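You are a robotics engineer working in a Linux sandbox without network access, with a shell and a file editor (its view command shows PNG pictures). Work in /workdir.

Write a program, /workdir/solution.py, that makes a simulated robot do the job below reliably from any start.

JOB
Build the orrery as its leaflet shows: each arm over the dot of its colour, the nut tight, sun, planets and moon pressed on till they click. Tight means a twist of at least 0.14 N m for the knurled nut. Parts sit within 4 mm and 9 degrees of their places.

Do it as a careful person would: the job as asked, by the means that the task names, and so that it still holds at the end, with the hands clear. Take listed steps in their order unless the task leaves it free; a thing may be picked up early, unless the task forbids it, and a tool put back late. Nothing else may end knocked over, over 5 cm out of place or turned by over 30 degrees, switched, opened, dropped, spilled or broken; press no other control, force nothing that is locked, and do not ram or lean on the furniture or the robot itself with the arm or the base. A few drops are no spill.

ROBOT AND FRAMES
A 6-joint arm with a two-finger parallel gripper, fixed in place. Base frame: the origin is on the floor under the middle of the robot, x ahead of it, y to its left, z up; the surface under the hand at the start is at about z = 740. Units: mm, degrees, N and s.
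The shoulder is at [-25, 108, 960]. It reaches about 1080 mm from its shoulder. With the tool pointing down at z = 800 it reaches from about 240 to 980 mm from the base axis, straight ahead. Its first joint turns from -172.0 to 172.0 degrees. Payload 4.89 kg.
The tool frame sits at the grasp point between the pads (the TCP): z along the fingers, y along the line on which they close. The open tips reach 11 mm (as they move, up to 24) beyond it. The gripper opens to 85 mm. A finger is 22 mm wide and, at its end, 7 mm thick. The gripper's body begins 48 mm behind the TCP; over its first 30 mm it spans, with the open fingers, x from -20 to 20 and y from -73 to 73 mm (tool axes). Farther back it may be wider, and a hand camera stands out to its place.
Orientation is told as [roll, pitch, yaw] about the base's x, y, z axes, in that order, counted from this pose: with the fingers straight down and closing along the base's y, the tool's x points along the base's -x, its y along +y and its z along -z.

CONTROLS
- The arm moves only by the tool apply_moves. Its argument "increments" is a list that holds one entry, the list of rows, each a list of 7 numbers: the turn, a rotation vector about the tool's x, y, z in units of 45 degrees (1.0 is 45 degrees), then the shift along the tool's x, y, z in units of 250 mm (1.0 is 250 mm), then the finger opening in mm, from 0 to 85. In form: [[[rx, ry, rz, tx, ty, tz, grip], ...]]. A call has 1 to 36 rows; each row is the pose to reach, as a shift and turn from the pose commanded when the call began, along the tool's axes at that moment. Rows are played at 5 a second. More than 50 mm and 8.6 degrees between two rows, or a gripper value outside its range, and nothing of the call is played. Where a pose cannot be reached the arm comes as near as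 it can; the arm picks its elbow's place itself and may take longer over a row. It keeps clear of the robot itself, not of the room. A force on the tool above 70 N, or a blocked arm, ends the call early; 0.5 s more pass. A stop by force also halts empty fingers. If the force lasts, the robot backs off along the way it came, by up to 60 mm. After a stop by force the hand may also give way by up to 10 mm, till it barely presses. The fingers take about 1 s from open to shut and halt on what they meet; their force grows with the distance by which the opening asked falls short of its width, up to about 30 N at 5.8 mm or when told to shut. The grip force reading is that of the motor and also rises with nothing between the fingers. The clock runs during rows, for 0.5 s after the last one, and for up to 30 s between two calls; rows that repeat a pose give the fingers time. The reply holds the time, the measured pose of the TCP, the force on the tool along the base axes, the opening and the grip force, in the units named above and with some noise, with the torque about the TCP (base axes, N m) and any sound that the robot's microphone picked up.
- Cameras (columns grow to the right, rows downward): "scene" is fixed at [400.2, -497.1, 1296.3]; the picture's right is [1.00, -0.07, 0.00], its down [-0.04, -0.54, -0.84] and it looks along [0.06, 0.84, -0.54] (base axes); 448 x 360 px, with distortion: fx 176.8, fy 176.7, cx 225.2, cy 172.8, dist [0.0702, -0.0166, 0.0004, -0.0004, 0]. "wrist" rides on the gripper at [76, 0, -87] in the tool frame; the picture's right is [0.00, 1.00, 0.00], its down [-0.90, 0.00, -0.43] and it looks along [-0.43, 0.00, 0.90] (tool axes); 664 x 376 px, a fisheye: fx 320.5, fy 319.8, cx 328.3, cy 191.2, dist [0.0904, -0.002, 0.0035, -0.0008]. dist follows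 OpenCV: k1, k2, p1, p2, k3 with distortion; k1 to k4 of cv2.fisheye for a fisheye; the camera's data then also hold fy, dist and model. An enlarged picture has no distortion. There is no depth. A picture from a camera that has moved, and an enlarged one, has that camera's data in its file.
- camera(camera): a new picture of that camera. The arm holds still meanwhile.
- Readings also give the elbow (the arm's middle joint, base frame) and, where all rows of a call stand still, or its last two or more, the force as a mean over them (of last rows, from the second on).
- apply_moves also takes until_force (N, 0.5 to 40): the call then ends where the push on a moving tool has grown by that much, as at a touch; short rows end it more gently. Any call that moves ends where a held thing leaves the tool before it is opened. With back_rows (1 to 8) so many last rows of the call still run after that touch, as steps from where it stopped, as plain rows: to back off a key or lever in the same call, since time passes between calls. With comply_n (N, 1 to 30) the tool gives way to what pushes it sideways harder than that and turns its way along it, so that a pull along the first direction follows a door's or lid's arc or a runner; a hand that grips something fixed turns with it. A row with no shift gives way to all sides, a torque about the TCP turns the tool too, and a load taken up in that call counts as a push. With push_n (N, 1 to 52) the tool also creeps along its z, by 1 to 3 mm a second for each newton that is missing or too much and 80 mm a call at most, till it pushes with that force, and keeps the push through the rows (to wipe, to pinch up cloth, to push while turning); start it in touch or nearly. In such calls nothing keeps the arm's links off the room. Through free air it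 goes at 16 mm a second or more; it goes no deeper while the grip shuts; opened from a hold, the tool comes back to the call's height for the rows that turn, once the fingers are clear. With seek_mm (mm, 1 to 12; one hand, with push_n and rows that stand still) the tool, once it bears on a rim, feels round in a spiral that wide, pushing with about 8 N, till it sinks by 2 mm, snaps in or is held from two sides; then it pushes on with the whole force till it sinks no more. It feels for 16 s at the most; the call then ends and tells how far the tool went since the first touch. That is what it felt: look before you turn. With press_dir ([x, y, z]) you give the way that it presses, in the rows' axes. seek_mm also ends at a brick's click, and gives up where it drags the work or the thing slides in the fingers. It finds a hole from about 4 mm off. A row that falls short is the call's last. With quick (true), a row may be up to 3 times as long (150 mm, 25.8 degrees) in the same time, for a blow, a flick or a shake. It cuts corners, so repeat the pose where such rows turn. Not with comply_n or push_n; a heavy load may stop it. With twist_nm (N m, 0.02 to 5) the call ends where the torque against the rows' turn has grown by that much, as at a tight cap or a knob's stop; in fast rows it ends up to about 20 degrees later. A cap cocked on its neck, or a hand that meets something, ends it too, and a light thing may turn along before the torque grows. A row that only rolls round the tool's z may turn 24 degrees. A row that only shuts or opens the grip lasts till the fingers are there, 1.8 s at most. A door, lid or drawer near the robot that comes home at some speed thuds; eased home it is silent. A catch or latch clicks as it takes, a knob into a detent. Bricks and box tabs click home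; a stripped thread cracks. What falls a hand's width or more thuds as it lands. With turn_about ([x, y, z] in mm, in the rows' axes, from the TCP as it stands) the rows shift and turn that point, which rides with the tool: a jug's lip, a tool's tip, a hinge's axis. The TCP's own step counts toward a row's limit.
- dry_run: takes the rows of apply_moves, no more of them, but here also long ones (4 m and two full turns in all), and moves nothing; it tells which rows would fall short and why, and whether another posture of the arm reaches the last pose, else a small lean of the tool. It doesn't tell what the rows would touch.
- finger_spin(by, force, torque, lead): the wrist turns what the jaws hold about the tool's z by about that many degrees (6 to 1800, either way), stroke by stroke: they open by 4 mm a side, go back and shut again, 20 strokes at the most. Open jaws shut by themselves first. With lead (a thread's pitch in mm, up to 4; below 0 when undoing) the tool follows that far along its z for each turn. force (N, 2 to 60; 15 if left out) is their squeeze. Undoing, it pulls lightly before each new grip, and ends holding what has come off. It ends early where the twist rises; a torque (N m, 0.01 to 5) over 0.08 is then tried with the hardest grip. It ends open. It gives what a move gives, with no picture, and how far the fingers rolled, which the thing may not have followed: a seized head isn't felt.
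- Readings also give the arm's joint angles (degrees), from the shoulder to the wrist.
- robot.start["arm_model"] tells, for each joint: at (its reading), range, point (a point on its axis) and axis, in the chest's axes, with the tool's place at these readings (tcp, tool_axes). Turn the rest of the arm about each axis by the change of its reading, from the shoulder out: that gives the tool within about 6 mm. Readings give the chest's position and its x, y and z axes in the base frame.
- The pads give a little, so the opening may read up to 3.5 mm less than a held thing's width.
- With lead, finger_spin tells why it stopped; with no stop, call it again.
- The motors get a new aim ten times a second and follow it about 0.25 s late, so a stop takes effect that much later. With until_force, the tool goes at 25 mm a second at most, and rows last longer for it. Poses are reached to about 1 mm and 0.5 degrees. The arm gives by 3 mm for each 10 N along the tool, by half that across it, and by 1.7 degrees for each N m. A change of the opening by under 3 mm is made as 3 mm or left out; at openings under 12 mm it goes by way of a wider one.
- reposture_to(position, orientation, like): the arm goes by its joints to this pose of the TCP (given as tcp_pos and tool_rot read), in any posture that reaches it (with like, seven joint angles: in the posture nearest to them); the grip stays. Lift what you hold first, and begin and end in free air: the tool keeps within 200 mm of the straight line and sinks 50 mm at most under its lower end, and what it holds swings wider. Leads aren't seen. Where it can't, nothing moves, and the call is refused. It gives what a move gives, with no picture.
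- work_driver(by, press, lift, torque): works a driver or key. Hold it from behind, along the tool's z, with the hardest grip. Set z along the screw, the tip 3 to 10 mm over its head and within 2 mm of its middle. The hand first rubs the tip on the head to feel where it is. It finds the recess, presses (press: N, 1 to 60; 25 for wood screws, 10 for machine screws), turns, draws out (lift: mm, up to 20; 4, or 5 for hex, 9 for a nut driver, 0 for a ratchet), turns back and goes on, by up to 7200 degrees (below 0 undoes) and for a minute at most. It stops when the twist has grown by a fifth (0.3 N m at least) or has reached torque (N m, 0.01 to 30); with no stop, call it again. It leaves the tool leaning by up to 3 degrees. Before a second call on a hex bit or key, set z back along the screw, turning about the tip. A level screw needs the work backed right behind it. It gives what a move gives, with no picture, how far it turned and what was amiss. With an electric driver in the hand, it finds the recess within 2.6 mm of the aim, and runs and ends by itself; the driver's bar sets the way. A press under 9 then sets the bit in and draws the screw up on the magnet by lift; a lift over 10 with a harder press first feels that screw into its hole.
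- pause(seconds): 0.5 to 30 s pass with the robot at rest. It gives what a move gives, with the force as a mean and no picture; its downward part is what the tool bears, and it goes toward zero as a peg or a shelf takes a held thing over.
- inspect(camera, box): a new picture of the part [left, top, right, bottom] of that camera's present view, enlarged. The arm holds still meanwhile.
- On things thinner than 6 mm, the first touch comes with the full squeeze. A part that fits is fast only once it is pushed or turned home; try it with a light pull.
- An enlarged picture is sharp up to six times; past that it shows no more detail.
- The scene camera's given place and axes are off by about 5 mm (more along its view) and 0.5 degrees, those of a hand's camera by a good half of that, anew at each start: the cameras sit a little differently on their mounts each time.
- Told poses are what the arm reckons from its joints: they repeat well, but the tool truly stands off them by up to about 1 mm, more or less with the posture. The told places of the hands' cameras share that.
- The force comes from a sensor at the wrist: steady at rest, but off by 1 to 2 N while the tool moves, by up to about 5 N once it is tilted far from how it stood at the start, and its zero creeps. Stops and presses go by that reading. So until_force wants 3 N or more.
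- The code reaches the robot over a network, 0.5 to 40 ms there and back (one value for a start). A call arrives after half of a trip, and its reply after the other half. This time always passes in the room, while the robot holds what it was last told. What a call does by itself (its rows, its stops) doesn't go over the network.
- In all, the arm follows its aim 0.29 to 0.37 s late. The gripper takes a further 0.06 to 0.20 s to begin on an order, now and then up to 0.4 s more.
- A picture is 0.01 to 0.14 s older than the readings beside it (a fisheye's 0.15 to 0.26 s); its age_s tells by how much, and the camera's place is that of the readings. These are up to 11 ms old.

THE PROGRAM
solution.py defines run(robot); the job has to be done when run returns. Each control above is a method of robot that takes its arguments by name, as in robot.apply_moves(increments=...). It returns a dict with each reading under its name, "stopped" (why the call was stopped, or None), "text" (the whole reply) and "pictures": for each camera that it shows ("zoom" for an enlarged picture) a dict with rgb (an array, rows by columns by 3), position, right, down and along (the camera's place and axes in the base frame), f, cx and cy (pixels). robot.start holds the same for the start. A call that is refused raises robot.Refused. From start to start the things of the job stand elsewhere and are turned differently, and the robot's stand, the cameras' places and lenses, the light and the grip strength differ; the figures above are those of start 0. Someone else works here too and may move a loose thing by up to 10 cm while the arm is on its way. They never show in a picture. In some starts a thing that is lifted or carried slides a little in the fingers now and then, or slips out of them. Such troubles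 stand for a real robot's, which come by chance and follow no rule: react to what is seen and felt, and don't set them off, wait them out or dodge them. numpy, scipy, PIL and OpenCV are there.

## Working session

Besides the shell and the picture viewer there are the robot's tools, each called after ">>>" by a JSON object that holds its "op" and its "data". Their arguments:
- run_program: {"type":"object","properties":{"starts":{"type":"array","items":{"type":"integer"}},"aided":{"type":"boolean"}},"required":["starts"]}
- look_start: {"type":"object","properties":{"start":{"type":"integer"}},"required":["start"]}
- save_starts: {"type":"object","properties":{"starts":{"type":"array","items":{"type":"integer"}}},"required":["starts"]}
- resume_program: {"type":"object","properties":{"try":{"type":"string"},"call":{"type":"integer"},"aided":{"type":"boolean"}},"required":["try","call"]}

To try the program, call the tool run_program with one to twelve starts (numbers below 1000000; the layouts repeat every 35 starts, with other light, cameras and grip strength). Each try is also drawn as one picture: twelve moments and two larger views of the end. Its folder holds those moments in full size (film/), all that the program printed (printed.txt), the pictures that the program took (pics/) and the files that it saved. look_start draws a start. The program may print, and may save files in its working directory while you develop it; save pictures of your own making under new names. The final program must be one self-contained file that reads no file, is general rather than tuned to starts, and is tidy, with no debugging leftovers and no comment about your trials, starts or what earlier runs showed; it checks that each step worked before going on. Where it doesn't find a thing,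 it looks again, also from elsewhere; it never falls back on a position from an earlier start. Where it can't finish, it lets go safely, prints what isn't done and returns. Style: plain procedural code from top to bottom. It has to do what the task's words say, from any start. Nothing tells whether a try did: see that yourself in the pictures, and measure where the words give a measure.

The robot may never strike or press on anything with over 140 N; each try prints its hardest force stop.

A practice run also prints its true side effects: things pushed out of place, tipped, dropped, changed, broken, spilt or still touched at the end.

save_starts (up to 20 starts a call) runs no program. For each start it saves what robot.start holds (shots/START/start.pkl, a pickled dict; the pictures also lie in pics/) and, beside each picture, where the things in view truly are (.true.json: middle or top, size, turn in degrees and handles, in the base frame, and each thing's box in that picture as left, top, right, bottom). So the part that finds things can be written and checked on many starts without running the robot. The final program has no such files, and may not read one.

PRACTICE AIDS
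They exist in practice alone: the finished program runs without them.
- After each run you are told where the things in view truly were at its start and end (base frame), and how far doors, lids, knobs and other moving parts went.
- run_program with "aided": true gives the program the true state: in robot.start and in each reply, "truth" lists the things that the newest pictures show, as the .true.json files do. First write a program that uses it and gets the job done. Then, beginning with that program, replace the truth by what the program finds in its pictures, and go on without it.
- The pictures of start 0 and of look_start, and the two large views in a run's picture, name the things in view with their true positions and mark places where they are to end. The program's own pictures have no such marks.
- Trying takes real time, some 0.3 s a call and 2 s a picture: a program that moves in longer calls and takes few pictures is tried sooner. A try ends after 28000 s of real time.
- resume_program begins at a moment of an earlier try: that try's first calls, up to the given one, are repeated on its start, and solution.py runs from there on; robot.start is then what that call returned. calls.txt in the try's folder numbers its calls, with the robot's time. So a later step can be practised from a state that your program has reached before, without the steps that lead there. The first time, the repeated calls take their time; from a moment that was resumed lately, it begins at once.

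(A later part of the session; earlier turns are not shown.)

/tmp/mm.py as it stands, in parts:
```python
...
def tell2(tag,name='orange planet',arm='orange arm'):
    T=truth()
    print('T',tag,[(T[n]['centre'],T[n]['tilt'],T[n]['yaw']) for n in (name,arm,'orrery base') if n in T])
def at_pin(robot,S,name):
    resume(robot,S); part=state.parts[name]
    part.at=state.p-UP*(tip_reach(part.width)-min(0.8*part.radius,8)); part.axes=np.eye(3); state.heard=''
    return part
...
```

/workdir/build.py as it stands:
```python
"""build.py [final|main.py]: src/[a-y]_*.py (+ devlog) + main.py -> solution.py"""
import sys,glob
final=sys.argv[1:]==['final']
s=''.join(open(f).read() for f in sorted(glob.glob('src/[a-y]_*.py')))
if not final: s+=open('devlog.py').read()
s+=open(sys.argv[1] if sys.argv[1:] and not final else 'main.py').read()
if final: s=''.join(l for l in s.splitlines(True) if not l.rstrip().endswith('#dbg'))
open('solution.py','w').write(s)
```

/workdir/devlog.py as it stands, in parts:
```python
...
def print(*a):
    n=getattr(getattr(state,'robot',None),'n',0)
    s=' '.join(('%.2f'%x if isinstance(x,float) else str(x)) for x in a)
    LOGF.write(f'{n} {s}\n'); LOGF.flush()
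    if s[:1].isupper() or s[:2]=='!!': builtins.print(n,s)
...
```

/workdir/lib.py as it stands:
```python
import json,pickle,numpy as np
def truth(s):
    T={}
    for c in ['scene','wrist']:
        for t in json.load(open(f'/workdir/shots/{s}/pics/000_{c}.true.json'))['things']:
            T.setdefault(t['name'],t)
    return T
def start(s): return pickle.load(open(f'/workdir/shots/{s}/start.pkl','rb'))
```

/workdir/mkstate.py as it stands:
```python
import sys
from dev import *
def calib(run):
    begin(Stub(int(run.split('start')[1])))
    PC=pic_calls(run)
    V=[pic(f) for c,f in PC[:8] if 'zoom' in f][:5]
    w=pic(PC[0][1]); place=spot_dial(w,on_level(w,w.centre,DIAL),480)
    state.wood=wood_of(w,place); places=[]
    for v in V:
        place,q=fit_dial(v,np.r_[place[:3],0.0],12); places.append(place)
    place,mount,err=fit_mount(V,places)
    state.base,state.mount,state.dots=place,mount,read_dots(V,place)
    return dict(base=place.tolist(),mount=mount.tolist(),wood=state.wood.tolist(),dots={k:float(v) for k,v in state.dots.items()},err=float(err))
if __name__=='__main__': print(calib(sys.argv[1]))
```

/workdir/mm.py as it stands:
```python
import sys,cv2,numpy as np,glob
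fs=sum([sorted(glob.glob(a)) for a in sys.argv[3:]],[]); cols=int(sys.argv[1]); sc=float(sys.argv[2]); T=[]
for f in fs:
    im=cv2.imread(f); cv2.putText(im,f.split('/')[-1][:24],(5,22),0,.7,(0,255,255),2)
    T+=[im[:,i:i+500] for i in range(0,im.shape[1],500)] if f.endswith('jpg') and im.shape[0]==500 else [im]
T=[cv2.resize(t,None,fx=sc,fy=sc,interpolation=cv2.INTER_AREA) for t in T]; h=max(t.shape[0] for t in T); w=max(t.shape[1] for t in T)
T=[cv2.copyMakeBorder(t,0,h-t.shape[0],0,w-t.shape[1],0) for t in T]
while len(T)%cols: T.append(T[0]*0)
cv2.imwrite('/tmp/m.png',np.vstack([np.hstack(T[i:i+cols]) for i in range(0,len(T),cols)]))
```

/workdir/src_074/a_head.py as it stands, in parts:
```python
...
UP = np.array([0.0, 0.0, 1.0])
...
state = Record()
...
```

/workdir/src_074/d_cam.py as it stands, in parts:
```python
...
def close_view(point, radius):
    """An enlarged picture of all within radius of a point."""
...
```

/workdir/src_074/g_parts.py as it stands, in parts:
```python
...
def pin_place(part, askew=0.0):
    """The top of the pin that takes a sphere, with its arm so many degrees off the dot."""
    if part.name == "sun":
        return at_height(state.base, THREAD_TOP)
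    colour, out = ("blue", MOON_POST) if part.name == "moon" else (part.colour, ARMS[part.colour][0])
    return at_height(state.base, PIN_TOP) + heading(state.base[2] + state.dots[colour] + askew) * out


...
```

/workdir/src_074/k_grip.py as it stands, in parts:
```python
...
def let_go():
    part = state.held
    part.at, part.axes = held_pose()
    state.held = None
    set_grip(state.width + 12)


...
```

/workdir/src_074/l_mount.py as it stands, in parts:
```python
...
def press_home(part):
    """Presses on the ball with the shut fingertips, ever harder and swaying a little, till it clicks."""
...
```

View /tmp/m.png

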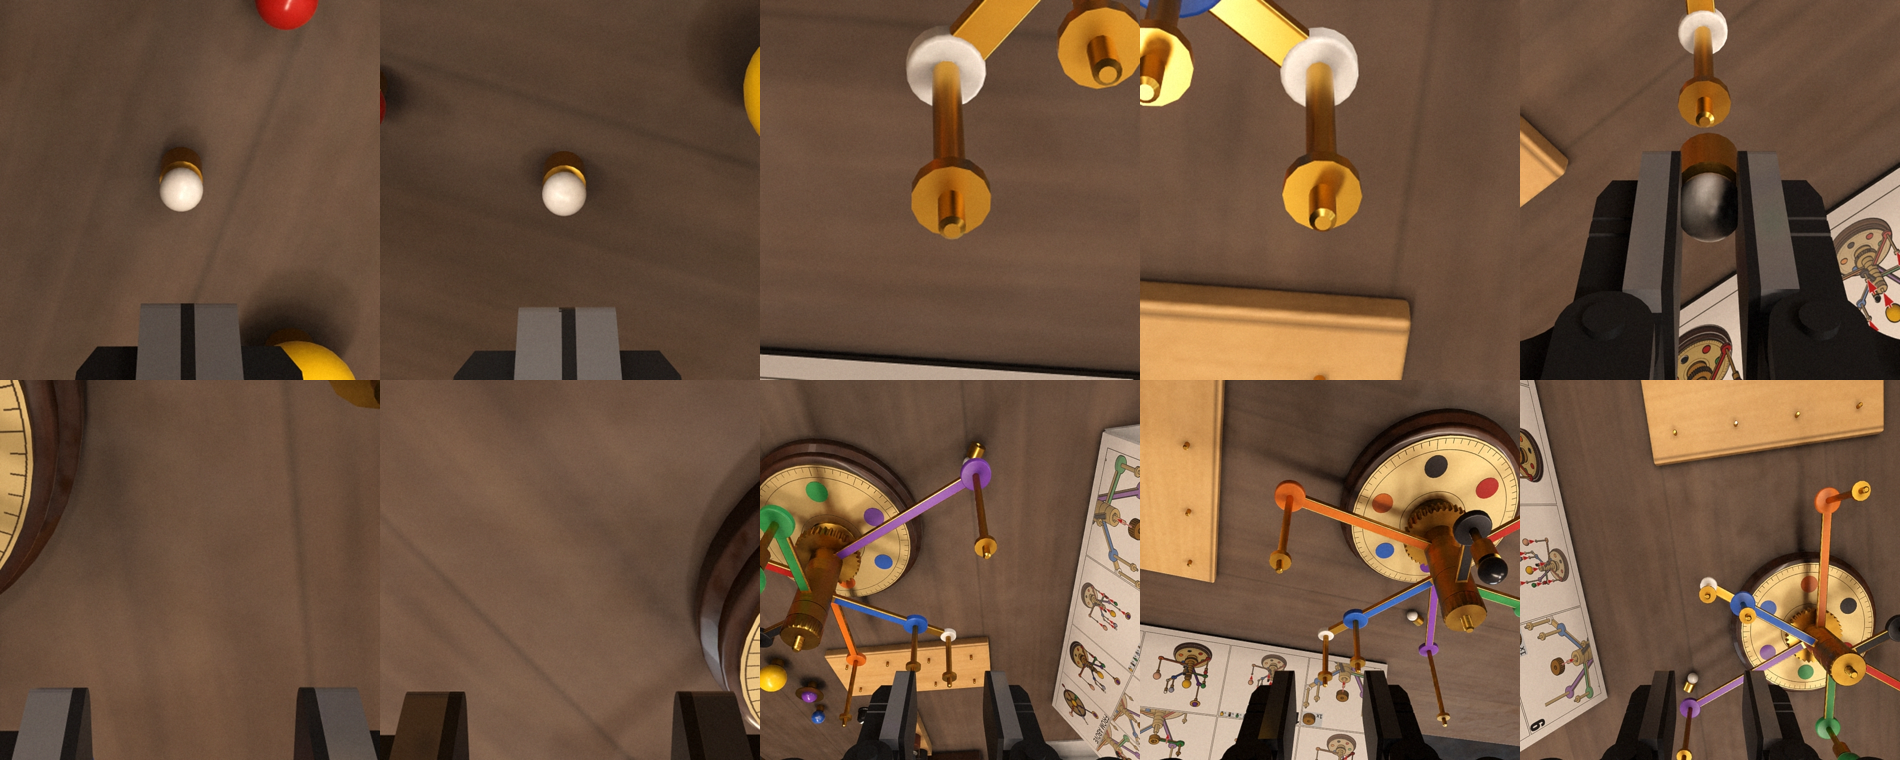

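```bash
cd /workdir && cat src/h_map.py; cat src/i_move.py; python3 mkstate.py 074_start297; python3 mkstate.py 074_start293
```

```text
# ---------------------------------------------------------------- what stands in the way
# Maps hold, for each cell of the table, the height of what stands there, or 0.

CELL, MAP_CELLS = 2.0, 720
LEVELS = np.array([0, 4, 9, 14, 20, 26, 33, 41, 50, 60, 72, 86, 100, 115, 130, 150, 180, 220, 260, 300.0])
LEAFLET_SLOPE, LEAFLET_DEPTH, LEAFLET_HEIGHT = 1.7, 180.0, 250.0
BASE_SHAPE = np.vstack([drum(BASE_RADIUS, TABLE, DIAL), drum(20, DIAL, SEAT), drum(3, SEAT, THREAD_TOP)])


def cells(points):
    index = np.clip(((points[..., :2] - state.corner) / CELL + 0.5).astype(int), 0, MAP_CELLS - 1)
    return index[..., 1], index[..., 0]


def cells_behind(view, labels):
    """For each level and cell, the label of the pixel that lies in line with it."""
    pixels = grid_pixels(view, level_grid(view.eye[:2] - 900, 900, CELL, TABLE))
    flat = cv2.remap(labels.astype(np.uint8), pixels, None, cv2.INTER_NEAREST)
    layers = []
    for scale in (view.eye[2] - TABLE) / (view.eye[2] - TABLE - LEVELS):
        offset = ((state.corner - view.eye[:2]) * scale + 900) / CELL
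        layers.append(cv2.warpAffine(flat, np.c_[np.eye(2) * scale, offset], (MAP_CELLS, MAP_CELLS),
                                     flags=cv2.INTER_NEAREST | cv2.WARP_INVERSE_MAP))
    return np.array(layers)


def front_edges(tall):
    """The long straight edges of a map's tall cells that face the robot: their ends, and the way that lies behind."""
    filled, steps = cv2.morphologyEx(tall, cv2.MORPH_CLOSE, disc(12)), np.arange(0.0, 400.0, CELL)
    for contour in cv2.findContours(tall, cv2.RETR_LIST, cv2.CHAIN_APPROX_NONE)[0]:
        corners = [at_height(state.corner + CELL * cell, TABLE) for cell in cv2.approxPolyDP(contour, 5, True)[:, 0]]
        for a, b in zip(corners, corners[1:] + corners[:1]):
            middle, back = (a + b) / 2, np.cross(b - a, UP)
            if length(back) > 120 and abs(wrapped(bearing(back) - bearing(middle - state.arm.origin))) < 50:
                halves = [middle + np.outer(steps, unit(end - middle)) for end in (a, b)]
                a, b = (half[int(filled[cells(half + 30 * unit(back))].cumprod().sum()) - 1] for half in halves)
                if 240 < length(b - a) < 560:
                    yield a, b, unit(back)


def leaflet_heights(views, heights):
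    """How high the leaflets stand at least and at most. They lean back and overhang the table behind their foot."""
    grid = level_grid(state.corner, MAP_CELLS, CELL, TABLE)
    least, most = np.zeros_like(heights), np.full_like(heights, np.inf)
    for a, b, back in front_edges(cv2.morphologyEx((heights > 50).astype(np.uint8), cv2.MORPH_OPEN, disc(4))):
        face = np.vstack([np.linspace(a, b, 20) + depth * (back + LEAFLET_SLOPE * UP) for depth in (20, 40, 60)])
        paper = likeness(tints_at(views, face), "white")
        if paper.sum() > 0.4 * len(paper):
            aside, depth = np.abs((grid - (a + b) / 2) @ unit(b - a)), (grid - a) @ back
            under = (aside < length(b - a) / 2 + 5) & (depth > -26) & (depth < LEAFLET_DEPTH)
            least[under] = np.maximum(least[under], np.minimum(LEAFLET_SLOPE * depth[under], LEAFLET_HEIGHT))
            most[under] = np.maximum(4 + 1.3 * LEAFLET_SLOPE * depth[under], 14)
    return least, most


def map_clutter(views):
    """Maps the bare table, and how high things may stand: up to where the views see past them to table or board."""
    state.corner = state.base[:2] - MAP_CELLS * CELL / 2
    empty, seen = np.zeros((2, len(LEVELS), MAP_CELLS, MAP_CELLS), np.uint8)
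    views = [copy(view) for view in views]
    for view in views:
        tint, clear = tints(view), cv2.dilate(finger_mask(view), disc(6)) == 0
        table = (length(tint[..., :2]) < 0.085) & (tint[..., 2] > -0.75) & (tint[..., 2] < 0.42)
        board = (length((tint[..., :2] - [-0.06, -0.18]) / [0.2, 0.135]) < 1) & (tint[..., 2] > -0.8)
        table = cv2.morphologyEx(table.astype(np.uint8), cv2.MORPH_OPEN, disc(view.focal[0] / 90))
        board = cv2.morphologyEx(board.astype(np.uint8), cv2.MORPH_OPEN, disc(view.focal[0] / 45))
        behind = cells_behind(view, clear * (1 + np.where(table, 2, board)))
        empty += behind >= np.where(LEVELS < 14, 3, 2)[:, None, None]
        seen += behind > 0
    solid = [empty[i] < (0.2 if level < 14 else 0.4) * seen[i] for i, level in enumerate(LEVELS[:-1])]
    heights = LEVELS[np.logical_and.accumulate(solid).sum(0)].astype(np.float32)
    heights = np.minimum(heights, 150 + CELL * cv2.distanceTransform((heights > 50).astype(np.uint8), cv2.DIST_L2, 3))
    heights = np.maximum(heights, cv2.morphologyEx(heights * (heights > 50), cv2.MORPH_CLOSE, disc(5)))
    least, most = leaflet_heights(views, heights)
    heights = np.maximum(heights, least)
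    state.clutter, state.slopes = (TABLE + heights) * (heights > 0), TABLE + most
    state.table = empty[0] > 0.4 * seen[0]
    forget_clutter(BASE_SHAPE + at_height(state.base, 0))


def forget_clutter(points):
    """Takes a thing whose place is known off the map of the clutter."""
    under = np.zeros(state.clutter.shape, np.uint8)
    under[cells(points)] = 1
    under = cv2.dilate(under, disc(2)) > 0
    state.clutter[under], state.table[under] = 0, True


def height_map(without=None, built=()):
    """The clutter, the base and the parts, but for one; those in built are taken as mounted.

    A leaflet counts as a wall, unless that one part lies at its foot.
    """
    heights = state.clutter.copy()
    if without and without.at is not None and state.slopes[cells(without.at)] < np.inf:
        heights = np.minimum(heights, state.slopes)
    clouds = [BASE_SHAPE + at_height(state.base, 0)]
    for part in state.parts.values():
        if part is not without and (part.mounted or part.name in built):
            clouds.append(cloud(part, *mounted_pose(part)))
        elif part is not without and part is not state.held and part.at is not None:
            clouds.append(cloud(part, part.at, part.axes))
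    points = np.vstack(clouds)
    np.maximum.at(heights, cells(points), points[:, 2])
    return heights


def widened(heights, margin):
    grown = cv2.dilate(heights, disc(margin / CELL))
    return grown + 0.7 * margin * (grown > 0)


def link_heights(heights):
    """A map of how low the middle line of the arm's links may pass."""
    coarse = np.maximum(cv2.dilate(heights, np.ones((4, 4)))[2::4, 2::4], TABLE)
    profile = ((24, 62), (40, 50), (48, 40), (56, 25), (64, 5))
    low = np.max([cv2.dilate(coarse, disc(out / CELL / 4)) + up for out, up in profile], 0)
    return low.repeat(4, 0).repeat(4, 1)


def obstacles(without=None, built=()):
    """Height maps for the links and, with ever wider margins, for the hand."""
    heights = height_map(without, built)
    return Record(links=link_heights(heights), touch=np.maximum(widened(heights, 1.5), TABLE + 0.9),
                  near=[widened(heights, margin) for margin in (4.0, 8.0, 16.0)])


def box_points(low, high, step):
    counts = (np.subtract(high, low) / step).astype(int) + 2
    points = np.stack(np.meshgrid(*map(np.linspace, low, high, counts)), -1).reshape(-1, 3)
    return points[np.any((points == low) | (points == high), 1)]


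@lru_cache
def hand_shape(*widths):
    """Points on the hand in its own axes, with the fingers at each of these openings."""
    half = [box_points(low, high, 4.0 if i < 2 else 7.0)
            for width in widths for i, (low, high) in enumerate(hand_boxes(width))]
    half += [box_points([-22, 0, -88], [22, 56 + max(widths) / 4, -48], 7.0),
             box_points([40, 0, -124], [103, 17, -80], 7.0), box_points([-61, 0, -124], [-38, 18, -80], 7.0)]
    half = np.vstack(half)
    return np.vstack([half, half * [1, -1, 1], drum(43, -200, -86)[::5]])


def link_depth(links, p, R):
    """How far the wrist and forearm dip into a map of link heights."""
    chain = posture(p, R).chain
    points = np.linspace(chain[:-1], chain[1:], 20)
    return (links[cells(points)] - points[..., 2]).max()


def crowding(maps, p, R, body, care=1.0):
    """How near the arm and the points of body (in the tool's axes) come to things; 10 or more is a touch."""
    points = p + body @ R.T
    where, cost = cells(points), (max(link_depth(maps.links, p, R), 0.0) / 3) ** 2
    for weight, heights in zip((10.0, 3.0 * care, care, 0.4 * care), [maps.touch] + maps.near):
        depth = np.clip(heights[where] - points[:, 2], 0, 40)
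        cost += weight * (min(depth.max() * 3, 1) + depth.sum() / 2000)
    return cost


def free_spots(part, room):
    """Places of bare table with room for a part, within reach and clear of the finished orrery, the nearest first."""
    orrery = np.vstack([cloud(other, *mounted_pose(other)) for other in state.parts.values()])
    taken = np.zeros(state.clutter.shape, np.uint8)
    taken[cells(orrery)] = 1
    bare = state.table & (height_map(part) == 0) & (cv2.dilate(taken, disc(45 / CELL)) == 0)
    free = CELL * cv2.distanceTransform(bare.astype(np.uint8), cv2.DIST_L2, 5)[::6, ::6]
    grid = level_grid(state.corner, MAP_CELLS, CELL, TABLE)[::6, ::6]
    reach, aside = length((grid - state.arm.origin)[..., :2]), length(grid[..., :2] - state.base[:2])
    points = grid[(free > room) & (reach > 400) & (reach < 860) & (aside > 170) & (aside < 450)]
    spots = []
    while len(points) and len(spots) < 30:
        spots.append(points[(length(points[:, :2] - part.at[:2]) + length(points[:, :2] - state.base[:2])).argmin()])
        points = points[length(points - spots[-1]) > 40]
    return spots


# ---------------------------------------------------------------- moving about
# A hold is the pose of a held part in the tool's axes.

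def held_pose():
    return state.p + state.R @ state.hold[0], state.R @ state.hold[1]


def pose_for(hold, at, axes):
    """The tool's pose that gives a part, held so, this pose."""
    R = axes @ hold[1].T
    return at - R @ hold[0], R


def within_reach(p, R):
    """Whether the tool can come down to a pose from above."""
    return reachable(p, R, 10) and reachable(at_height(p, max(p[2] + 50, TABLE + 170)), R, 6)


def cruising_heights():
    """A map of how low the hand may pass. It leaves room for things that have been moved since they were seen."""
    spread = 270 if any(part.mounted for part in state.parts.values() if part.kind == "arm") else 130
    floor = np.full(state.clutter.shape, TABLE + 105, np.float32)
    row, column = cells(state.base)
    cv2.circle(floor, (int(column), int(row)), int(spread / CELL), float(THREAD_TOP + 12), -1)
    return np.maximum(widened(height_map(), 22), floor)


def way_over(heights, body, p0, R0, p1, R1):
    """Poses that take body over a map from one pose to another, or to straight above it."""
    poses, links = straight_way(p0, R0, at_height(p1, p0[2]), R1, 32), link_heights(height_map()) + 15
    z = np.array([p[2] + (heights[cells(points)] - points[:, 2]).max()
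                  for p, R in poses for points in [p + body @ R.T]])
    for _ in range(2):
        z += [np.clip(link_depth(links, at_height(p, height), R), 0, 40) for (p, R), height in zip(poses, z)]
    z[0], z[-1] = max(z[0], p0[2]), max(z[-1], p1[2])
    z = np.minimum(np.maximum.accumulate(z), np.maximum.accumulate(z[::-1])[::-1])
    rows = np.arange(len(z))
    z = (z - 30 * np.abs(rows - rows[:, None])).max(1)
    way = straight_way(p0, R0, at_height(p0, z[0]), R0, 25)[1:] if z[0] > p0[2] + 0.5 else []
    way += [(at_height(p, height), R) for (p, R), height in zip(poses[1:], z[1:])]
    return way


def back_out():
    """Takes the hand out of a tight place, back along the later half of the flight that ended there."""
    back, state.flight = state.flight[len(state.flight) // 2:][::-1], []
    if back and length((back[0][0] - state.p)[:2]) < 40:
        for pose in back:
            move(*pose, until_force=5)
            if state.reply["stopped"]:
                break


def fly(p, R):
    """Takes the hand over all that is in the way to a pose, or to straight above it."""
    heights, body = cruising_heights(), hand_shape(round(state.width), round(state.width if state.held else state.grip))
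    if state.held:
        body = np.vstack([body, cloud(state.held, *state.hold)])
    way = way_over(heights, body, *state.aim, p, R)
    if not all(reachable(*pose, 1) for pose in way):
        pan = pan_of((p + state.p) / 2)
        halfway = at_height(state.arm.origin + heading(pan) * 620, TABLE + 220)
        way = way_over(heights, body, *state.aim, halfway, tool_frame(pan))
        way += way_over(heights, body, *way[-1], p, R)
        if not all(reachable(*pose, 1) for pose in way):
            if not all(reachable(*pose, 1) for pose in way[:8]):
                back_out()
            raise Trouble("the arm cannot get there")
    if not follow(way):
        back_out()
        raise Trouble("the arm was stopped on its way")
    state.flight = way


def approach(p, R, leeway=2.5):
    """Flies to above a pose and comes down to it, stopping at a touch."""
    fly(p, R)
    if length(state.p - p) > 1.6:
        move(p, R, step=10, until_force=5)
    print('short', state.p - p) if length(state.p - p) > 1.6 else 0 #dbg
    if length(state.p - p) > leeway:
        raise Trouble("the hand met something on its way down")


def go_to_see(point, distance, yaw, lean, raised):
    """Takes the camera to the view of a point that is nearest to the one asked and within reach."""
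    for aside in (0, 25, -25, 50, -50, 90, -90):
        for slant in (lean, 0, -12, -24, 12, 24):
            pose = viewing_pose(point, distance, yaw + aside, slant, raised)
            if reachable(*pose, 15):
                return approach(*pose)
    raise Trouble("the camera cannot get there")

Traceback (most recent call last):
  File "/workdir/mkstate.py", line 14, in <module>
    if __name__=='__main__': print(calib(sys.argv[1]))
                                   ~~~~~^^^^^^^^^^^^^
  File "/workdir/mkstate.py", line 5, in calib
    PC=pic_calls(run)
  File "/workdir/dev.py", line 53, in pic_calls
    cs=[int(l.split()[0]) for l in open(run+'/calls.txt') if l.split() and l.split()[-1] in ('inspect','camera')]
                                   ~~~~^^^^^^^^^^^^^^^^^^
FileNotFoundError: [Errno 2] No such file or directory: '074_start297/calls.txt'
Traceback (most recent call last):
  File "/workdir/mkstate.py", line 14, in <module>
    if __name__=='__main__': print(calib(sys.argv[1]))
                                   ~~~~~^^^^^^^^^^^^^
  File "/workdir/mkstate.py", line 5, in calib
    PC=pic_calls(run)
  File "/workdir/dev.py", line 53, in pic_calls
    cs=[int(l.split()[0]) for l in open(run+'/calls.txt') if l.split() and l.split()[-1] in ('inspect','camera')]
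                                   ~~~~^^^^^^^^^^^^^^^^^^
FileNotFoundError: [Errno 2] No such file or directory: '074_start293/calls.txt'
```

```bash
cd /workdir && cat src/j_find.py; cat devlog.py; cat main.py
```

```text
# ---------------------------------------------------------------- finding things

SURVEY_HEIGHT = TABLE + 380.0


def survey_pose(pan, outer=False):
    radius, yaw, lean = (800, 150, 22) if outer else (420, 0, 5)
    R = tool_frame(pan + yaw, lean)
    return at_height(state.arm.origin + heading(pan) * radius, SURVEY_HEIGHT + 90) - R @ state.lens.eye, R


def rise_to_survey():
    """Takes the hand up, drawing it in first where it is far out."""
    if not reachable(at_height(state.p, SURVEY_HEIGHT), state.R):
        pan = pan_of(state.p)
        fly(at_height(state.arm.origin + heading(pan) * 600, TABLE + 220), tool_frame(pan))
    move(at_height(state.p, max(state.p[2], SURVEY_HEIGHT)))


def calibrate(place):
    """Looks at the dial from several sides for its place and the camera's mount. Tells whether the views agree."""
    point, views, places = at_height(place, DIAL), [], []
    stations = ((0, -5, 400, 0), (-110, 0, 290, 0), (0, -5, 290, 0), (110, 0, 290, 0), (60, 0, 300, 20))
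    for yaw, lean, distance, raised in stations:
        pose = viewing_pose(point, distance, pan_of(point) + yaw, lean, raised)
        if reachable(*pose) and move(*pose):
            views.append(close_view(point, 80))
            place, quality = fit_dial(views[-1], np.r_[place[:3], 0.0], 12)
            places.append(place)
            if quality < 0.5:
                return False
    place, mount, error = fit_mount(views, places)
    print('calibrate', place, mount, error) #dbg
    if error < 0.35:
        state.base, state.mount, state.dots = place, mount, read_dots(views, place)
    return error < 0.35


def find_base():
    rise_to_survey()
    first = pan_of(state.p)
    for offset in (0, 0, 30, 60, 20, -20, -50, -80, -40, 0):
        move(*survey_pose(np.clip(first + offset, -120, 120)))
        view = wide_view()
        place = spot_dial(view, on_level(view, view.centre, DIAL), 480)
        if place is not None:
            pixels = project(view, np.vstack([circle(at_height(place, TABLE), r)[:, :3] for r in (110, 140, 170, 200)]))
            state.wood = np.median(sample(log_colours(view), pixels)[shown(view, pixels)], 0)
            if calibrate(place):
                return
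            rise_to_survey()
    raise Trouble("the orrery's base is not to be seen")


def base_in_place():
    """Tells whether the camera sees the dial about where it was, and if so takes the base's place from that."""
    view = close_view(at_height(state.base, DIAL), 72)
    place, quality = fit_dial(view, state.base, 3)
    note('dial', [view], lambda v: dial_outline(place), quality, place - state.base) #dbg
    if quality > 0.48:
        state.base = place
    return quality > 0.48


def find_base_again():
    """Looks round about for a base that may have been moved."""
    middle = at_height(state.base, DIAL)
    for yaw, distance in ((0, 400), (70, 400), (-70, 450)):
        go_to_see(middle, distance, pan_of(middle) + yaw, 10, 8)
        place = spot_dial(close_view(middle, 190), middle, 140)
        if place is not None:
            point = at_height(place, DIAL)
            go_to_see(point, 320, pan_of(point), 0, 15)
            view = close_view(point, 75)
            place, quality = fit_dial(view, place, 4)
            note('dial moved', [view], lambda v: dial_outline(place), quality, place - state.base) #dbg
            if quality > 0.45:
                state.base = place + [0, 0, turn_of_dial(view, place)]
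                forget_clutter(BASE_SHAPE + at_height(place, 0))
                return
    raise Trouble("the base is not where it was")


def turn_of_dial(view, place):
    """The multiple of 60 degrees to add to a dial's yaw for its dots to have their colours."""
    costs = dot_costs([view], place)
    return 60.0 * np.argmin([sum(costs[(k + round(state.dots[colour] / 60)) % 6][i] for i, colour in enumerate(ARMS))
                             for k in range(6)])


def likely_places(part):
    """Where the survey may show a part, the likeliest first. Places far out or amid tall things count less."""
    low = state.table | ((state.clutter > 0) & (state.clutter < TABLE + 20))
    low = cv2.dilate(low.astype(np.uint8), disc((part.width / 2 + 9) / CELL))
    found = sightings(state.survey, part, state.base, 580)
    for sighting in found:
        sighting.score *= 1.0 if low[cells(sighting.at)] else 0.3
        if part.kind == "sphere":
            sighting.score *= min(roundness(state.survey, part, sighting.at) / 0.55, 1.2)
            sighting.score *= np.interp(length(sighting.at[:2] - state.base[:2]), [440, 640], [1.0, 0.3])
    return sorted((one for one in found if one.score > 0.15), key=lambda sighting: -sighting.score)


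def survey():
    """Pictures the whole table from above, maps it and notes roughly where the loose parts are."""
    rise_to_survey()
    pan, wide, state.survey = pan_of(at_height(state.base, DIAL)) + wrapped(6.0 * state.surveys, 17), [], []
    state.surveys += 1
    for outer, offsets in ((False, (44, 22, 0, -22, -44)), (True, (-30, -15, 0, 15, 30))):
        for offset in offsets:
            move(*survey_pose(pan + offset, outer))
            wide.append(wide_view())
            reply = state.robot.inspect(camera="wrist", box=[158, 0, 498, 340])
            state.survey.append(as_view(reply["pictures"]["zoom"]))
    map_clutter(wide + state.survey)
    loose = [part for part in state.parts.values() if not part.mounted]
    for part in loose:
        part.at = None
    for part in loose:
        for sighting in likely_places(part)[:1]:
            if sighting.score > 0.35:
                part.at, part.axes = sighting.at, turn(UP, sighting.yaw)
        print('survey', part.name, part.at) #dbg
    for part in state.parts.values():
        if part.mounted or (part.at is not None and part.kind != "sphere"):
            forget_clutter(cloud(part, part.at, part.axes))
    move(*survey_pose(pan))


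def look_at(point, radius, without=None, count=2):
    """Enlarged pictures of a place from sides that nothing hides it from; with more than two, well over the fingers."""
    maps, options, views = obstacles(without), [], []
    for yaw in pan_of(point) + np.arange(-135, 136, 22.5):
        for lean in (0, 10, -12, -24):
            for farther in (0, 70):
                p, R = viewing_pose(point, 250 + 0.7 * radius + farther, yaw, lean, 9 * (count > 2))
                crowded = crowding(maps, p, R, hand_shape(round(state.grip))) if within_reach(p, R) else np.inf
                if crowded < 18:
                    sight = unit(camera_at(p, R).eye - point)
                    ray = point + sight * np.arange(16, 200, 4.0)[:, None]
                    hidden = (maps.near[0][cells(ray)] > ray[:, 2]).sum()
                    cost = 3 * crowded + min(hidden, 6) + 0.03 * abs(lean) + farther / 100
                    cost += 30 * sum(length(p - place) < 60 for place in state.barred)
                    options.append(Record(pose=(p, R), sight=sight, cost=cost, roll=posture(p, R).joints[5]))
    while options and len(views) < count:
        roll = posture(*state.aim).joints[5]
        best = min(options, key=lambda option: option.cost + abs(option.roll - roll) / 300)
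        state.barred.append(best.pose[0])
        approach(*best.pose)
        state.barred.pop()
        views.append(close_view(point, radius))
        for option in options:
            option.cost += 0.3 * max(0.0, 34 - angle_between(option.sight, best.sight))
    return views


def close_fits(views, part, middle, radius):
    """Poses of a part that close views bear out."""
    for sighting in sightings(views, part, middle, radius)[:2]:
        if part.kind == "sphere":
            fit = fit_sphere(views, part, sighting.at)
        else:
            fit = fit_ring(views, part, sighting.at, sighting.yaw)
        note(part.name, views, lambda v: part_outline(part, fit[0], fit[1], v.eye), fit[2], fit[0], angle_between(fit[1][:, 2], UP)) #dbg
        if fit[2] > 0.58 and has_room(part, *fit[:2]):
            yield fit[:2]
    for at, axes, quality in fit_fallen(views, part, middle, radius)[:1]:
        note('fallen ' + part.name, views, lambda v: ring_outline(part, at, axes, v.eye), quality, at, tilt_of(axes)) #dbg
        if quality > 0.5:
            yield (at, axes) if is_lying(part, axes) else fit_ring(views, part, at, bearing(axes[:, 0]))[:2]


def look_for(part, at, axes):
    """Looks closely for a part near this pose, and notes its pose if it is there."""
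    out = part.reach / 2 if part.kind == "arm" else 0.0
    middle, radius = at + axes[:, 0] * out, 50 + 0.8 * out
    views = look_at(at_height(middle, max(middle[2], TABLE) + 6), radius, part, 3 if part.fell and out else 2)
    for part.at, part.axes in close_fits(views, part, middle, radius) if views else []:
        forget_clutter(cloud(part, part.at, part.axes))
        return True
    note(part.name + ' not there', views, None, at) #dbg
    return False


def follow_up(part, found, views, middle, radius):
    """Looks closely at sightings of a part, then where the views may show it fallen. Tells whether it is found."""
    return (any(look_for(part, one.at, turn(UP, one.yaw)) for one in found)
            or any(look_for(part, at, np.eye(3)) for at in brass_spots(views, part, middle, radius + 70))
            or any(look_for(part, at, axes) for at, axes, _ in fit_fallen(views, part, middle, radius)[:3]))


def locate(part):
    """Finds a loose part: where it was last seen, round about there, or anywhere on the table."""
    if part.at is not None:
        last = part.at
        if look_for(part, last, part.axes):
            return
        part.at, last = None, at_height(last, TABLE + 10)
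        radius = 170 + 0.5 * getattr(part, "reach", 0)
        views = look_at(last, radius, count=4)
        if views and follow_up(part, sightings(views, part, last, radius)[:2], views, last, radius):
            return
    if part.kind == "sphere" and not part.fell and follow_up(part, likely_places(part)[:5], [], state.base, 580):
        return
    survey()
    part.at, part.fell = None, True
    if not follow_up(part, likely_places(part)[:6], state.survey, state.base, 580):
        raise Trouble(f"the {part.name} is not to be seen")


def see_held():
    """Measures from a picture how the held part sits in the fingers. Gives the picture."""
    part = state.held
    at, axes = held_pose()
    view = close_view(at + axes[:, 2] * (part.height if part.kind != "sphere" else -3), 33)

    def in_sight(*pose):
        outline = part_outline(part, *pose, view.eye)
        return usable(view, outline, project(view, outline[:, :3])).sum() + 1

    def score(pose):
        return edge_score(view, part_outline(part, *pose, view.eye), 5.0) * min(in_sight(*pose) / expected, 1)

    def merit(place, frame, quality):
        return (quality * min(in_sight(place, frame) / expected, 1) - 0.03 * max(length(place - at) - 2, 0)
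                - 0.007 * max(angle_between(frame[:, 2], axes[:, 2]) - 3, 0))

    aside, expected = unit(np.cross(at - view.eye, state.R[:, 1])), in_sight(at, axes)
    slid = [(at + aside * shift, axes) for shift in np.arange(-10, 10.1, 1.0)]
    turned = [(place, turn(hinge, angle) @ axes) for place, _ in slid
              for hinge in state.R.T[:2] for angle in (-30, -20, -10, 10, 20, 30)]
    fits = [fit_part([view], part, *start, [2, 0.5, 2, 3, 5, 4], frame=state.R)
            for start in ((at, axes), max(slid, key=score), max(turned, key=score))]
    fits.append(fit_part([view], part, at, axes, [1, 0.3, 0.2, 0.4, 0.4, 0.8], frame=state.R))
    print('held fits', np.array([merit(*fit) for fit in fits]) * 100) #dbg
    at, axes, quality = fits[np.argmax(np.add([merit(*fit) for fit in fits], [0.04, 0.01, 0, 0]))]
    note('held', [view], lambda v: part_outline(part, at, axes, v.eye), quality, state.R.T @ (at - held_pose()[0]), Rotation.from_matrix(state.R.T @ axes @ state.hold[1].T).as_rotvec(degrees=True)) #dbg
    if quality < (0.33 if part.kind == "sphere" else 0.45):
        raise Trouble(f"the {part.name} does not sit in the fingers as it should")
    state.hold = state.R.T @ (at - state.p), state.R.T @ axes
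    return view


import time, builtins, pickle
np.set_printoptions(precision=1,suppress=True,linewidth=200)
LOGF=open('log.txt','w')
def print(*a):
    n=getattr(getattr(state,'robot',None),'n',0)
    s=' '.join(('%.2f'%x if isinstance(x,float) else str(x)) for x in a)
    LOGF.write(f'{n} {s}\n'); LOGF.flush()
    if s[:1].isupper() or s[:2]=='!!': builtins.print(n,s)
class Spy:
    def __init__(s,r): s.r=r; s.n=0; s.start=r.start; s.Refused=r.Refused
    def __getattr__(s,k):
        f=getattr(s.r,k)
        def g(**a):
            x=f(**a); s.n+=1
            if k in ('inspect','camera'):
                with open('poses.pkl','ab') as fh: pickle.dump((s.n,state.p,state.R,state.width,getattr(state,'hold',None),getattr(state.held,'name',None),getattr(state,'base',None)),fh)
            if isinstance(x,dict):
                if x.get('stopped') and 'as much as was asked' not in x['stopped'] and 'torque asked' not in x['stopped']: print('!!' if 'seek_mm' not in a else 'stop',x['stopped'][:150],x['tcp_pos'],x['grip_width'])
                if x.get('heard'): print('heard' if x['heard']=='snap' else '!! heard',x['heard'])
                if 'out of reach' in x.get('text',''): print('!! out of reach',x['tcp_pos'])
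            return x
        return g
def note(tag,views,outline,*a):
    print('see',tag,*a)
    ims=[]
    for v in views:
        im=v.rgb.copy()
        if outline:
            o=outline(v)
            for u in project(v,o[o[:,6]>0,:3]):
                if np.all(np.abs(u)<5000): cv2.circle(im,(int(u[0]*16),int(u[1]*16)),28,(0,255,255),-1,cv2.LINE_AA,4)
        ims.append(cv2.resize(im,(500,500),interpolation=cv2.INTER_AREA))
    if ims: cv2.imwrite(f"n{state.robot.n:04d}_{tag.replace(' ','_')}.jpg",np.hstack(ims)[:,:,::-1])
def checkpoint():
    import pickle
    pickle.dump({k:v for k,v in vars(state).items() if k not in ('robot','survey','reply','mishaps')},open(f'ck{state.robot.n}.pkl','wb'))
def run(robot):
    robot = Spy(robot) #dbg
    begin(robot)
    for stage in (build, rise_to_survey):
        try:
            stage()
        except state.mishaps as trouble:
            print(f"Stopped: {trouble}.")
    missing = [name for name, part in state.parts.items() if not part.mounted]
    print("Not mounted: " + ", ".join(missing) + "." if missing else "The orrery is built.")
```

```bash
cd /workdir && echo "S297=$(python3 mkstate.py runs/074_start297)" >> m_common.py; tail -1 m_common.py; cat > m_moon.py <<'E'
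def run(robot):
    print('START',robot.start['tcp_pos'],robot.start['tool_rot'],robot.start['ft_force'],robot.start['wrist_torque'],robot.start['grip_width'])
    part=at_pin(robot,S297,'moon'); print('At',part.at,pin_place(part)); t=lambda s: tell2(s,'white moon','blue arm'); t('start')
    close_view(part.at-UP*5,33)
    state.held,state.hold=part,(state.R.T@(part.at-state.p),state.R.T@part.axes)
    let_go(); t('let go'); close_view(part.at-UP*5,33)
    try: press_home(part)
    except Trouble as e: print('E',e)
    t('end')
E
cat m_common.py m_moon.py > /tmp/mm.py; python3 build.py /tmp/mm.py
```

```text
S297={'base': [782.1980864500216, 202.49826461282544, 9.361055497135434], 'mount': [0.49346334216603294, -1.1132868273377565, 1.3395641517034678, 0.39652452815706185, 0.258171956505574, -0.04175148839600435], 'wood': [0.24177441000938416, -0.24074751138687134, 4.8026885986328125], 'dots': {'blue': 0.0, 'purple': 60.0, 'green': 120.0, 'red': 180.0, 'black': 240.0, 'orange': 300.0}, 'err': 0.12157955574029856}
```

>>> {"op": "resume_program", "data": {"try": "074_start297", "call": 520, "aided": true}}

```text
start 297: the program ran to its end; ended at 1421 s after 11 calls; force stops 0; side effects: none; picture: runs/075_start297/film.png
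truly, at the start (base frame, mm): orrery base middle [782.0, 202.0, 812.0], turned -51.0 degrees; gear wheel middle [769.0, 20.0, 745.0], turned 159.0 degrees; purple arm middle [734.0, 374.0, 786.0], turned 44.0 degrees; orange arm middle [633.0, 376.0, 780.0], turned 55.0 degrees; red arm middle [558.0, 428.0, 774.0], turned 62.0 degrees; blue arm middle [613.0, 143.0, 768.0], turned 144.0 degrees; green arm middle [851.0, 399.0, 762.0], turned 38.0 degrees; black arm middle [620.0, 251.0, 756.0], turned -161.0 degrees; purple planet middle [1060.0, 178.0, 755.0], turned -15.0 degrees; orange planet middle [905.0, 140.0, 753.0], turned -43.0 degrees; red planet middle [719.0, 43.0, 747.0], turned -105.0 degrees; blue planet middle [1051.0, 26.0, 749.0], turned 147.0 degrees; white moon middle [836.0, 72.0, 746.0], turned 146.0 degrees; green planet middle [874.0, 297.0, 748.0], turned -145.0 degrees; black planet middle [975.0, 269.0, 746.0], turned 35.0 degrees; knurled nut middle [928.0, 284.0, 746.0], turned 138.0 degrees
truly, at the end (base frame, mm): orrery base middle [782.0, 202.0, 812.0], turned -51.0 degrees; gear wheel middle [782.0, 202.0, 785.0], turned 66.0 degrees; purple arm middle [807.0, 267.0, 835.0], turned 69.0 degrees; orange arm middle [820.0, 155.0, 842.0], turned -51.0 degrees; red arm middle [733.0, 194.0, 849.0], turned -171.0 degrees; blue arm middle [836.0, 211.0, 853.0], turned 9.0 degrees; green arm middle [761.0, 228.0, 860.0], turned 129.0 degrees; black arm middle [772.0, 179.0, 866.0], turned -113.0 degrees; purple planet middle [865.0, -75.0, 755.0], turned -55.0 degrees; orange planet middle [661.0, 46.0, 759.0], turned 57.0 degrees; red planet middle [698.0, -3.0, 753.0], turned 154.0 degrees; blue planet middle [903.0, -136.0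, 755.0], turned 169.0 degrees; white moon middle [879.0, 281.0, 746.0], turned -128.0 degrees; green planet middle [739.0, 255.0, 887.0], turned 115.0 degrees; black planet middle [761.0, 154.0, 885.0], turned 149.0 degrees; knurled nut middle [782.0, 202.0, 869.0], turned 31.0 degrees
0 START [893.7, 222.3, 909.8] [-2.2, 0.2, 4.6] [0.8, 2.3, 1.4] [-0.34, 0.27, -0.02] 11.90
0 At [893.7 222.3 890.1] [896.7 221.4 882. ]
1 T start [([893.0, 221.0, 886.0], 6, 166.0), ([837.0, 211.0, 851.0], 3, 9.0), ([782.0, 202.0, 812.0], 0, -51.0)]
3 !! heard thud
4 T let go [([879.0, 281.0, 746.0], 89, -130.0), ([836.0, 211.0, 853.0], 1, 9.0), ([782.0, 202.0, 812.0], 0, -51.0)]
9 E the moon is not on its pin
10 T end [([879.0, 281.0, 746.0], 90, -128.0), ([836.0, 211.0, 853.0], 1, 9.0), ([782.0, 202.0, 812.0], 0, -51.0)]
```

```bash
cd /workdir && cat dev.py; cat t_pin3.py; grep -n "def pin_place" -A12 src/*.py; grep -n "def fit_anywhere" -A22 src/*.py;  grep -n "def best_shift" -A22 src/*.py; ls runs/075_start297/pics
```

```text
import glob,pickle,numpy as np,cv2,sys,time
np.set_printoptions(precision=2,suppress=True,linewidth=200)
from lib import *
for f in sorted(glob.glob('/workdir/src/[a-y]_*.py')): exec(compile(open(f).read(),f,'exec'))
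def note(*a): pass
class Stub:
    Refused=KeyError
    def __init__(s,n): s.start=start(n%35)
def load(path):
    n=int(path.split('start')[1].split('/')[0].split('_')[0]); begin(Stub(n))
    T,L=pickle.load(open(path+'/log.pkl','rb')); V={}
    for e in L:
        state.p,state.R,state.width=e['p'],e['R'],e['width']
        v=as_view(dict(e['told'],rgb=cv2.imdecode(e['png'],1))); V.setdefault(e['tag'],[]).append(v)
    return T,V
def sheet(ims,cols,out='/tmp/m.png',sc=1.0):
    ims=[cv2.resize(np.ascontiguousarray(i if i.ndim==3 else np.dstack([i]*3)).astype(np.uint8),None,fx=sc,fy=sc,interpolation=cv2.INTER_AREA) for i in ims]
    h=max(i.shape[0] for i in ims);w=max(i.shape[1] for i in ims)
    ims=[cv2.copyMakeBorder(i,0,h-i.shape[0],0,w-i.shape[1],0) for i in ims]
    while len(ims)%cols: ims.append(ims[0]*0)
    cv2.imwrite(out,np.vstack([np.hstack(ims[i:i+cols]) for i in range(0,len(ims),cols)])[:,:,::-1])
def dots(im,uv,col=(0,255,255),r=1):
    for u in np.reshape(uv,(-1,2)):
        if np.all(np.abs(u)<5000): cv2.circle(im,(int(round(u[0]*16)),int(round(u[1]*16))),int(r*16),col,-1,cv2.LINE_AA,4)
    return im
TN={'gear':'gear wheel','nut':'knurled nut','sun':'yellow sun','moon':'white moon'}
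def true_pose(T,part):
    t=T.get(TN.get(part.name,part.name))
    if t is None: return None
    c=np.array(t['centre'],float)
    if part.kind=='sphere':
        a=heading(t['yaw']+90)*np.sin(np.radians(t['tilt']))-UP*np.cos(np.radians(t['tilt']))
        return c-a*4.7,swing(UP,-a) if t['tilt']>0 else np.eye(3)
    if part.kind=='arm': c=c-heading(t['yaw'])*(t['size'][0]/2-13)
    return at_height(c,t['foot_top_z'][0]),turn(UP,t['yaw'])
def wood_of(v,b):
    uv=project(v,np.vstack([circle(at_height(b,TABLE),r)[:,:3] for r in (110,140,170,200)]))
    return np.median(sample(log_colours(v),uv)[shown(v,uv)],0)
import json
def pic(path):
    d=json.load(open(path[:-4]+'.json')); d['rgb']=cv2.imread(path)[:,:,::-1].copy()
    for k in ('position','right','down','along'): d[k]=np.array(d[k],float)
    v=as_view(d); v.fingers=np.zeros(d['rgb'].shape[:2],np.uint8); return v
import re
def restore(run,last=False):
    n=int(run.split('start')[1]); begin(Stub(n))
    ck=sorted(glob.glob(run+'/ck*.pkl'),key=lambda f:int(re.findall(r'ck(\d+)',f)[0]))[-1 if last else 0]
    vars(state).update(pickle.load(open(ck,'rb'))); fresh=make_parts()
    for k,p in state.parts.items(): fresh[k].at,fresh[k].axes,fresh[k].mounted=p.at,p.axes,p.mounted
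    state.parts=fresh; return n
def pic_calls(run):
    fs=sorted([f for f in glob.glob(run+'/pics/*.png') if '/000_' not in f],key=lambda f:int(f.split('/')[-1].split('_')[0]))
    cs=[int(l.split()[0]) for l in open(run+'/calls.txt') if l.split() and l.split()[-1] in ('inspect','camera')]
    return list(zip(cs,fs))
def views_before(run,call,k=2):
    return [pic(f) for c,f in pic_calls(run) if c<=call][-k:] if 0 else [pic(f) for f in [f for c,f in pic_calls(run) if c<=call][-k:]]
def poses_of(run):
    P={}
    with open(run+'/poses.pkl','rb') as f:
        while True:
            try: e=pickle.load(f); P[e[0]]=e
            except EOFError: return P
def views_at(run,call,k=2,zoom=True):
    P=poses_of(run); V=[]
    for c,f in [(c,f) for c,f in pic_calls(run) if c<=call and (not zoom or 'zoom' in f)][-k:]:
        _,state.p,state.R,state.width=P[c][:4]
        v=pic(f); del v.fingers; V.append(v)
    return V
from dev import *
run='runs/065_start266'
begin(Stub(266))
PC=pic_calls(run); pc=dict(PC); print(PC[:8])
V=[pic(f) for c,f in PC[:8] if 'zoom' in f][:5]
w=pic(PC[0][1]); place=spot_dial(w,on_level(w,w.centre,DIAL),480); print(place)
state.wood=wood_of(w,place); places=[]
for v in V:
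    place,q=fit_dial(v,np.r_[place[:3],0.0],12); places.append(place); print(place,q)
place,mount,err=fit_mount(V,places); print(place,mount,err)
state.base,state.mount,state.dots=place,mount,read_dots(V,place)
part=state.parts['purple planet']; top=pin_place(part); print('nominal',top)
play=np.cross(UP,top-at_height(state.base,top[2]))*np.radians(5); ims=[]
for a,b in ((683,685),(707,709),(776,778)):
    V=[pic(pc[a]),pic(pc[b])]
    f=lambda x,view: pin_outline(part,x,view.eye)
    F=[fit_anywhere(V,f,top+s*play,np.arange(-6,7.0),8) for s in (0,-1,1)]
    print(a,F)
    g=lambda x,view: circle(x,FOOT_RADIUS)
    print('   foot',fit_anywhere(V,g,at_height(top-0.8*play,795),np.arange(-6,7.0),8))
    if len(ims)<4:
      for v in V:
        im=v.rgb.copy(); dots(im,project(v,f(top,v)[:,:3]),(255,0,0),1.5); dots(im,project(v,f(F[1][0],v)[:,:3]),(0,255,255),1.5); ims.append(im)
sheet(ims,4,sc=0.5)
src/g_parts.py:70:def pin_place(part, askew=0.0):
src/g_parts.py-71-    """The top of the pin that takes a sphere, with its arm so many degrees off the dot."""
src/g_parts.py-72-    if part.name == "sun":
src/g_parts.py-73-        return at_height(state.base, THREAD_TOP)
src/g_parts.py-74-    colour, out = ("blue", MOON_POST) if part.name == "moon" else (part.colour, ARMS[part.colour][0])
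src/g_parts.py-75-    return at_height(state.base, PIN_TOP) + heading(state.base[2] + state.dots[colour] + askew) * out
src/g_parts.py-76-
src/g_parts.py-77-
src/g_parts.py-78-def top_outline(part):
src/g_parts.py-79-    """The edges of a ring's upper face, in its own axes."""
src/g_parts.py-80-    top = UP * part.height
src/g_parts.py-81-    if part.kind == "nut":
src/g_parts.py-82-        return np.vstack([circle(top, 12.5), circle(top, 3.3, count=24)])
src/e_fit.py:126:def fit_anywhere(views, outline_of, at, rises, reach):
src/e_fit.py-127-    """Fits the place of outline_of(place, view), searching about the line of sight to at, at these heights over it."""
src/e_fit.py-128-    sight, starts = np.mean([(view.eye - at) / (view.eye - at)[2] for view in views], 0), []
src/e_fit.py-129-    for start in at + np.outer(rises, sight):
src/e_fit.py-130-        shift, score = best_shift(views, lambda view: outline_of(start, view), reach, reach / 13)
src/e_fit.py-131-        starts.append((start + shift, score))
src/e_fit.py-132-    starts = sorted(starts, key=lambda start: -start[1])[:4]
src/e_fit.py-133-    fits = [fit_outline(views, outline_of, start, (1.5, 0.9, 0.5, 0.35)) for start, _ in starts]
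src/e_fit.py-134-    return max(fits, key=lambda fit: fit[1])
src/e_fit.py-135-
src/e_fit.py-136-
src/e_fit.py-137-def hand_boxes(width):
src/e_fit.py-138-    """The hand as boxes in its own axes, for the finger on the +y side and the middle: (low, high) corners."""
src/e_fit.py-139-    half, tip = width / 2, tip_reach(width)
src/e_fit.py-140-    return [([-11, half, tip - 38], [11, half + 7.5, tip]),
src/e_fit.py-141-            ([-11, half + 7, tip - 38], [11, half + 12, tip - 14]),
src/e_fit.py-142-            ([-14, half - 1, tip - 52], [14, half + 30, tip - 36]),
src/e_fit.py-143-            ([-20, min(half, 8), -80], [20, half + 16, tip - 50 if width < 30 else -48]),
src/e_fit.py-144-            ([-20, half - 2, -50], [20, half + 16, tip - 38])]
src/e_fit.py-145-
src/e_fit.py-146-
src/e_fit.py-147-def finger_mask(view):
src/e_fit.py-148-    """Where the fingers are in a picture."""
src/e_fit.py:71:def best_shift(views, outline_of, reach, step=0.5):
src/e_fit.py-72-    """The level shift of at most reach that lays outline_of(view) best on the pictures' edges, and its score."""
src/e_fit.py-73-    grid = np.mgrid[-reach:reach + 1e-6:step, -reach:reach + 1e-6:step].reshape(2, -1).T
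src/e_fit.py-74-    shifts, scores = np.pad(grid[length(grid) <= reach], ((0, 0), (0, 5))), 0
src/e_fit.py-75-    for view in views:
src/e_fit.py-76-        outline = outline_of(view)
src/e_fit.py-77-        spread = max(1.5, 0.7 * step * view.focal[0] / length(outline[0, :3] - view.eye))
src/e_fit.py-78-        scores = scores + edge_score(view, outline + shifts[:, None], spread)
src/e_fit.py-79-    return shifts[scores.argmax(), :3], scores.max()
src/e_fit.py-80-
src/e_fit.py-81-
src/e_fit.py-82-def find_edges(view, outline, reach):
src/e_fit.py-83-    """For each point of an outline, the clearest edge within reach (mm) along its normal."""
src/e_fit.py-84-    pixels, normals = outline_pixels(view, outline)
src/e_fit.py-85-    scale = length(outline[:, :3] - view.eye).mean() / view.focal[0]
src/e_fit.py-86-    steps = np.linspace(-1, 1, 25) * max(reach / scale, 2.5)
src/e_fit.py-87-    places = pixels[:, None] + normals[:, None] * steps[:, None]
src/e_fit.py-88-    lab = colours(view)
src/e_fit.py-89-    slope = length(sample(lab, places + normals[:, None]) - sample(lab, places - normals[:, None]))
src/e_fit.py-90-    crests = (slope[:, 1:-1] >= slope[:, :-2]) & (slope[:, 1:-1] > slope[:, 2:])
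src/e_fit.py-91-    merit = crests * np.sqrt(slope[:, 1:-1]) * (1 - 0.6 * np.linspace(-1, 1, 23) ** 2)
src/e_fit.py-92-    best, rows = merit.argmax(1) + 1, np.arange(len(pixels))
src/e_fit.py-93-    left, peak, right = (slope[rows, best + i] for i in (-1, 0, 1))
578_wrist.json
578_wrist.png
579_scene.json
579_scene.png
580_zoom.json
580_zoom.png
582_scene.json
582_scene.png
583_zoom.json
583_zoom.png
588_scene.json
588_scene.png
```

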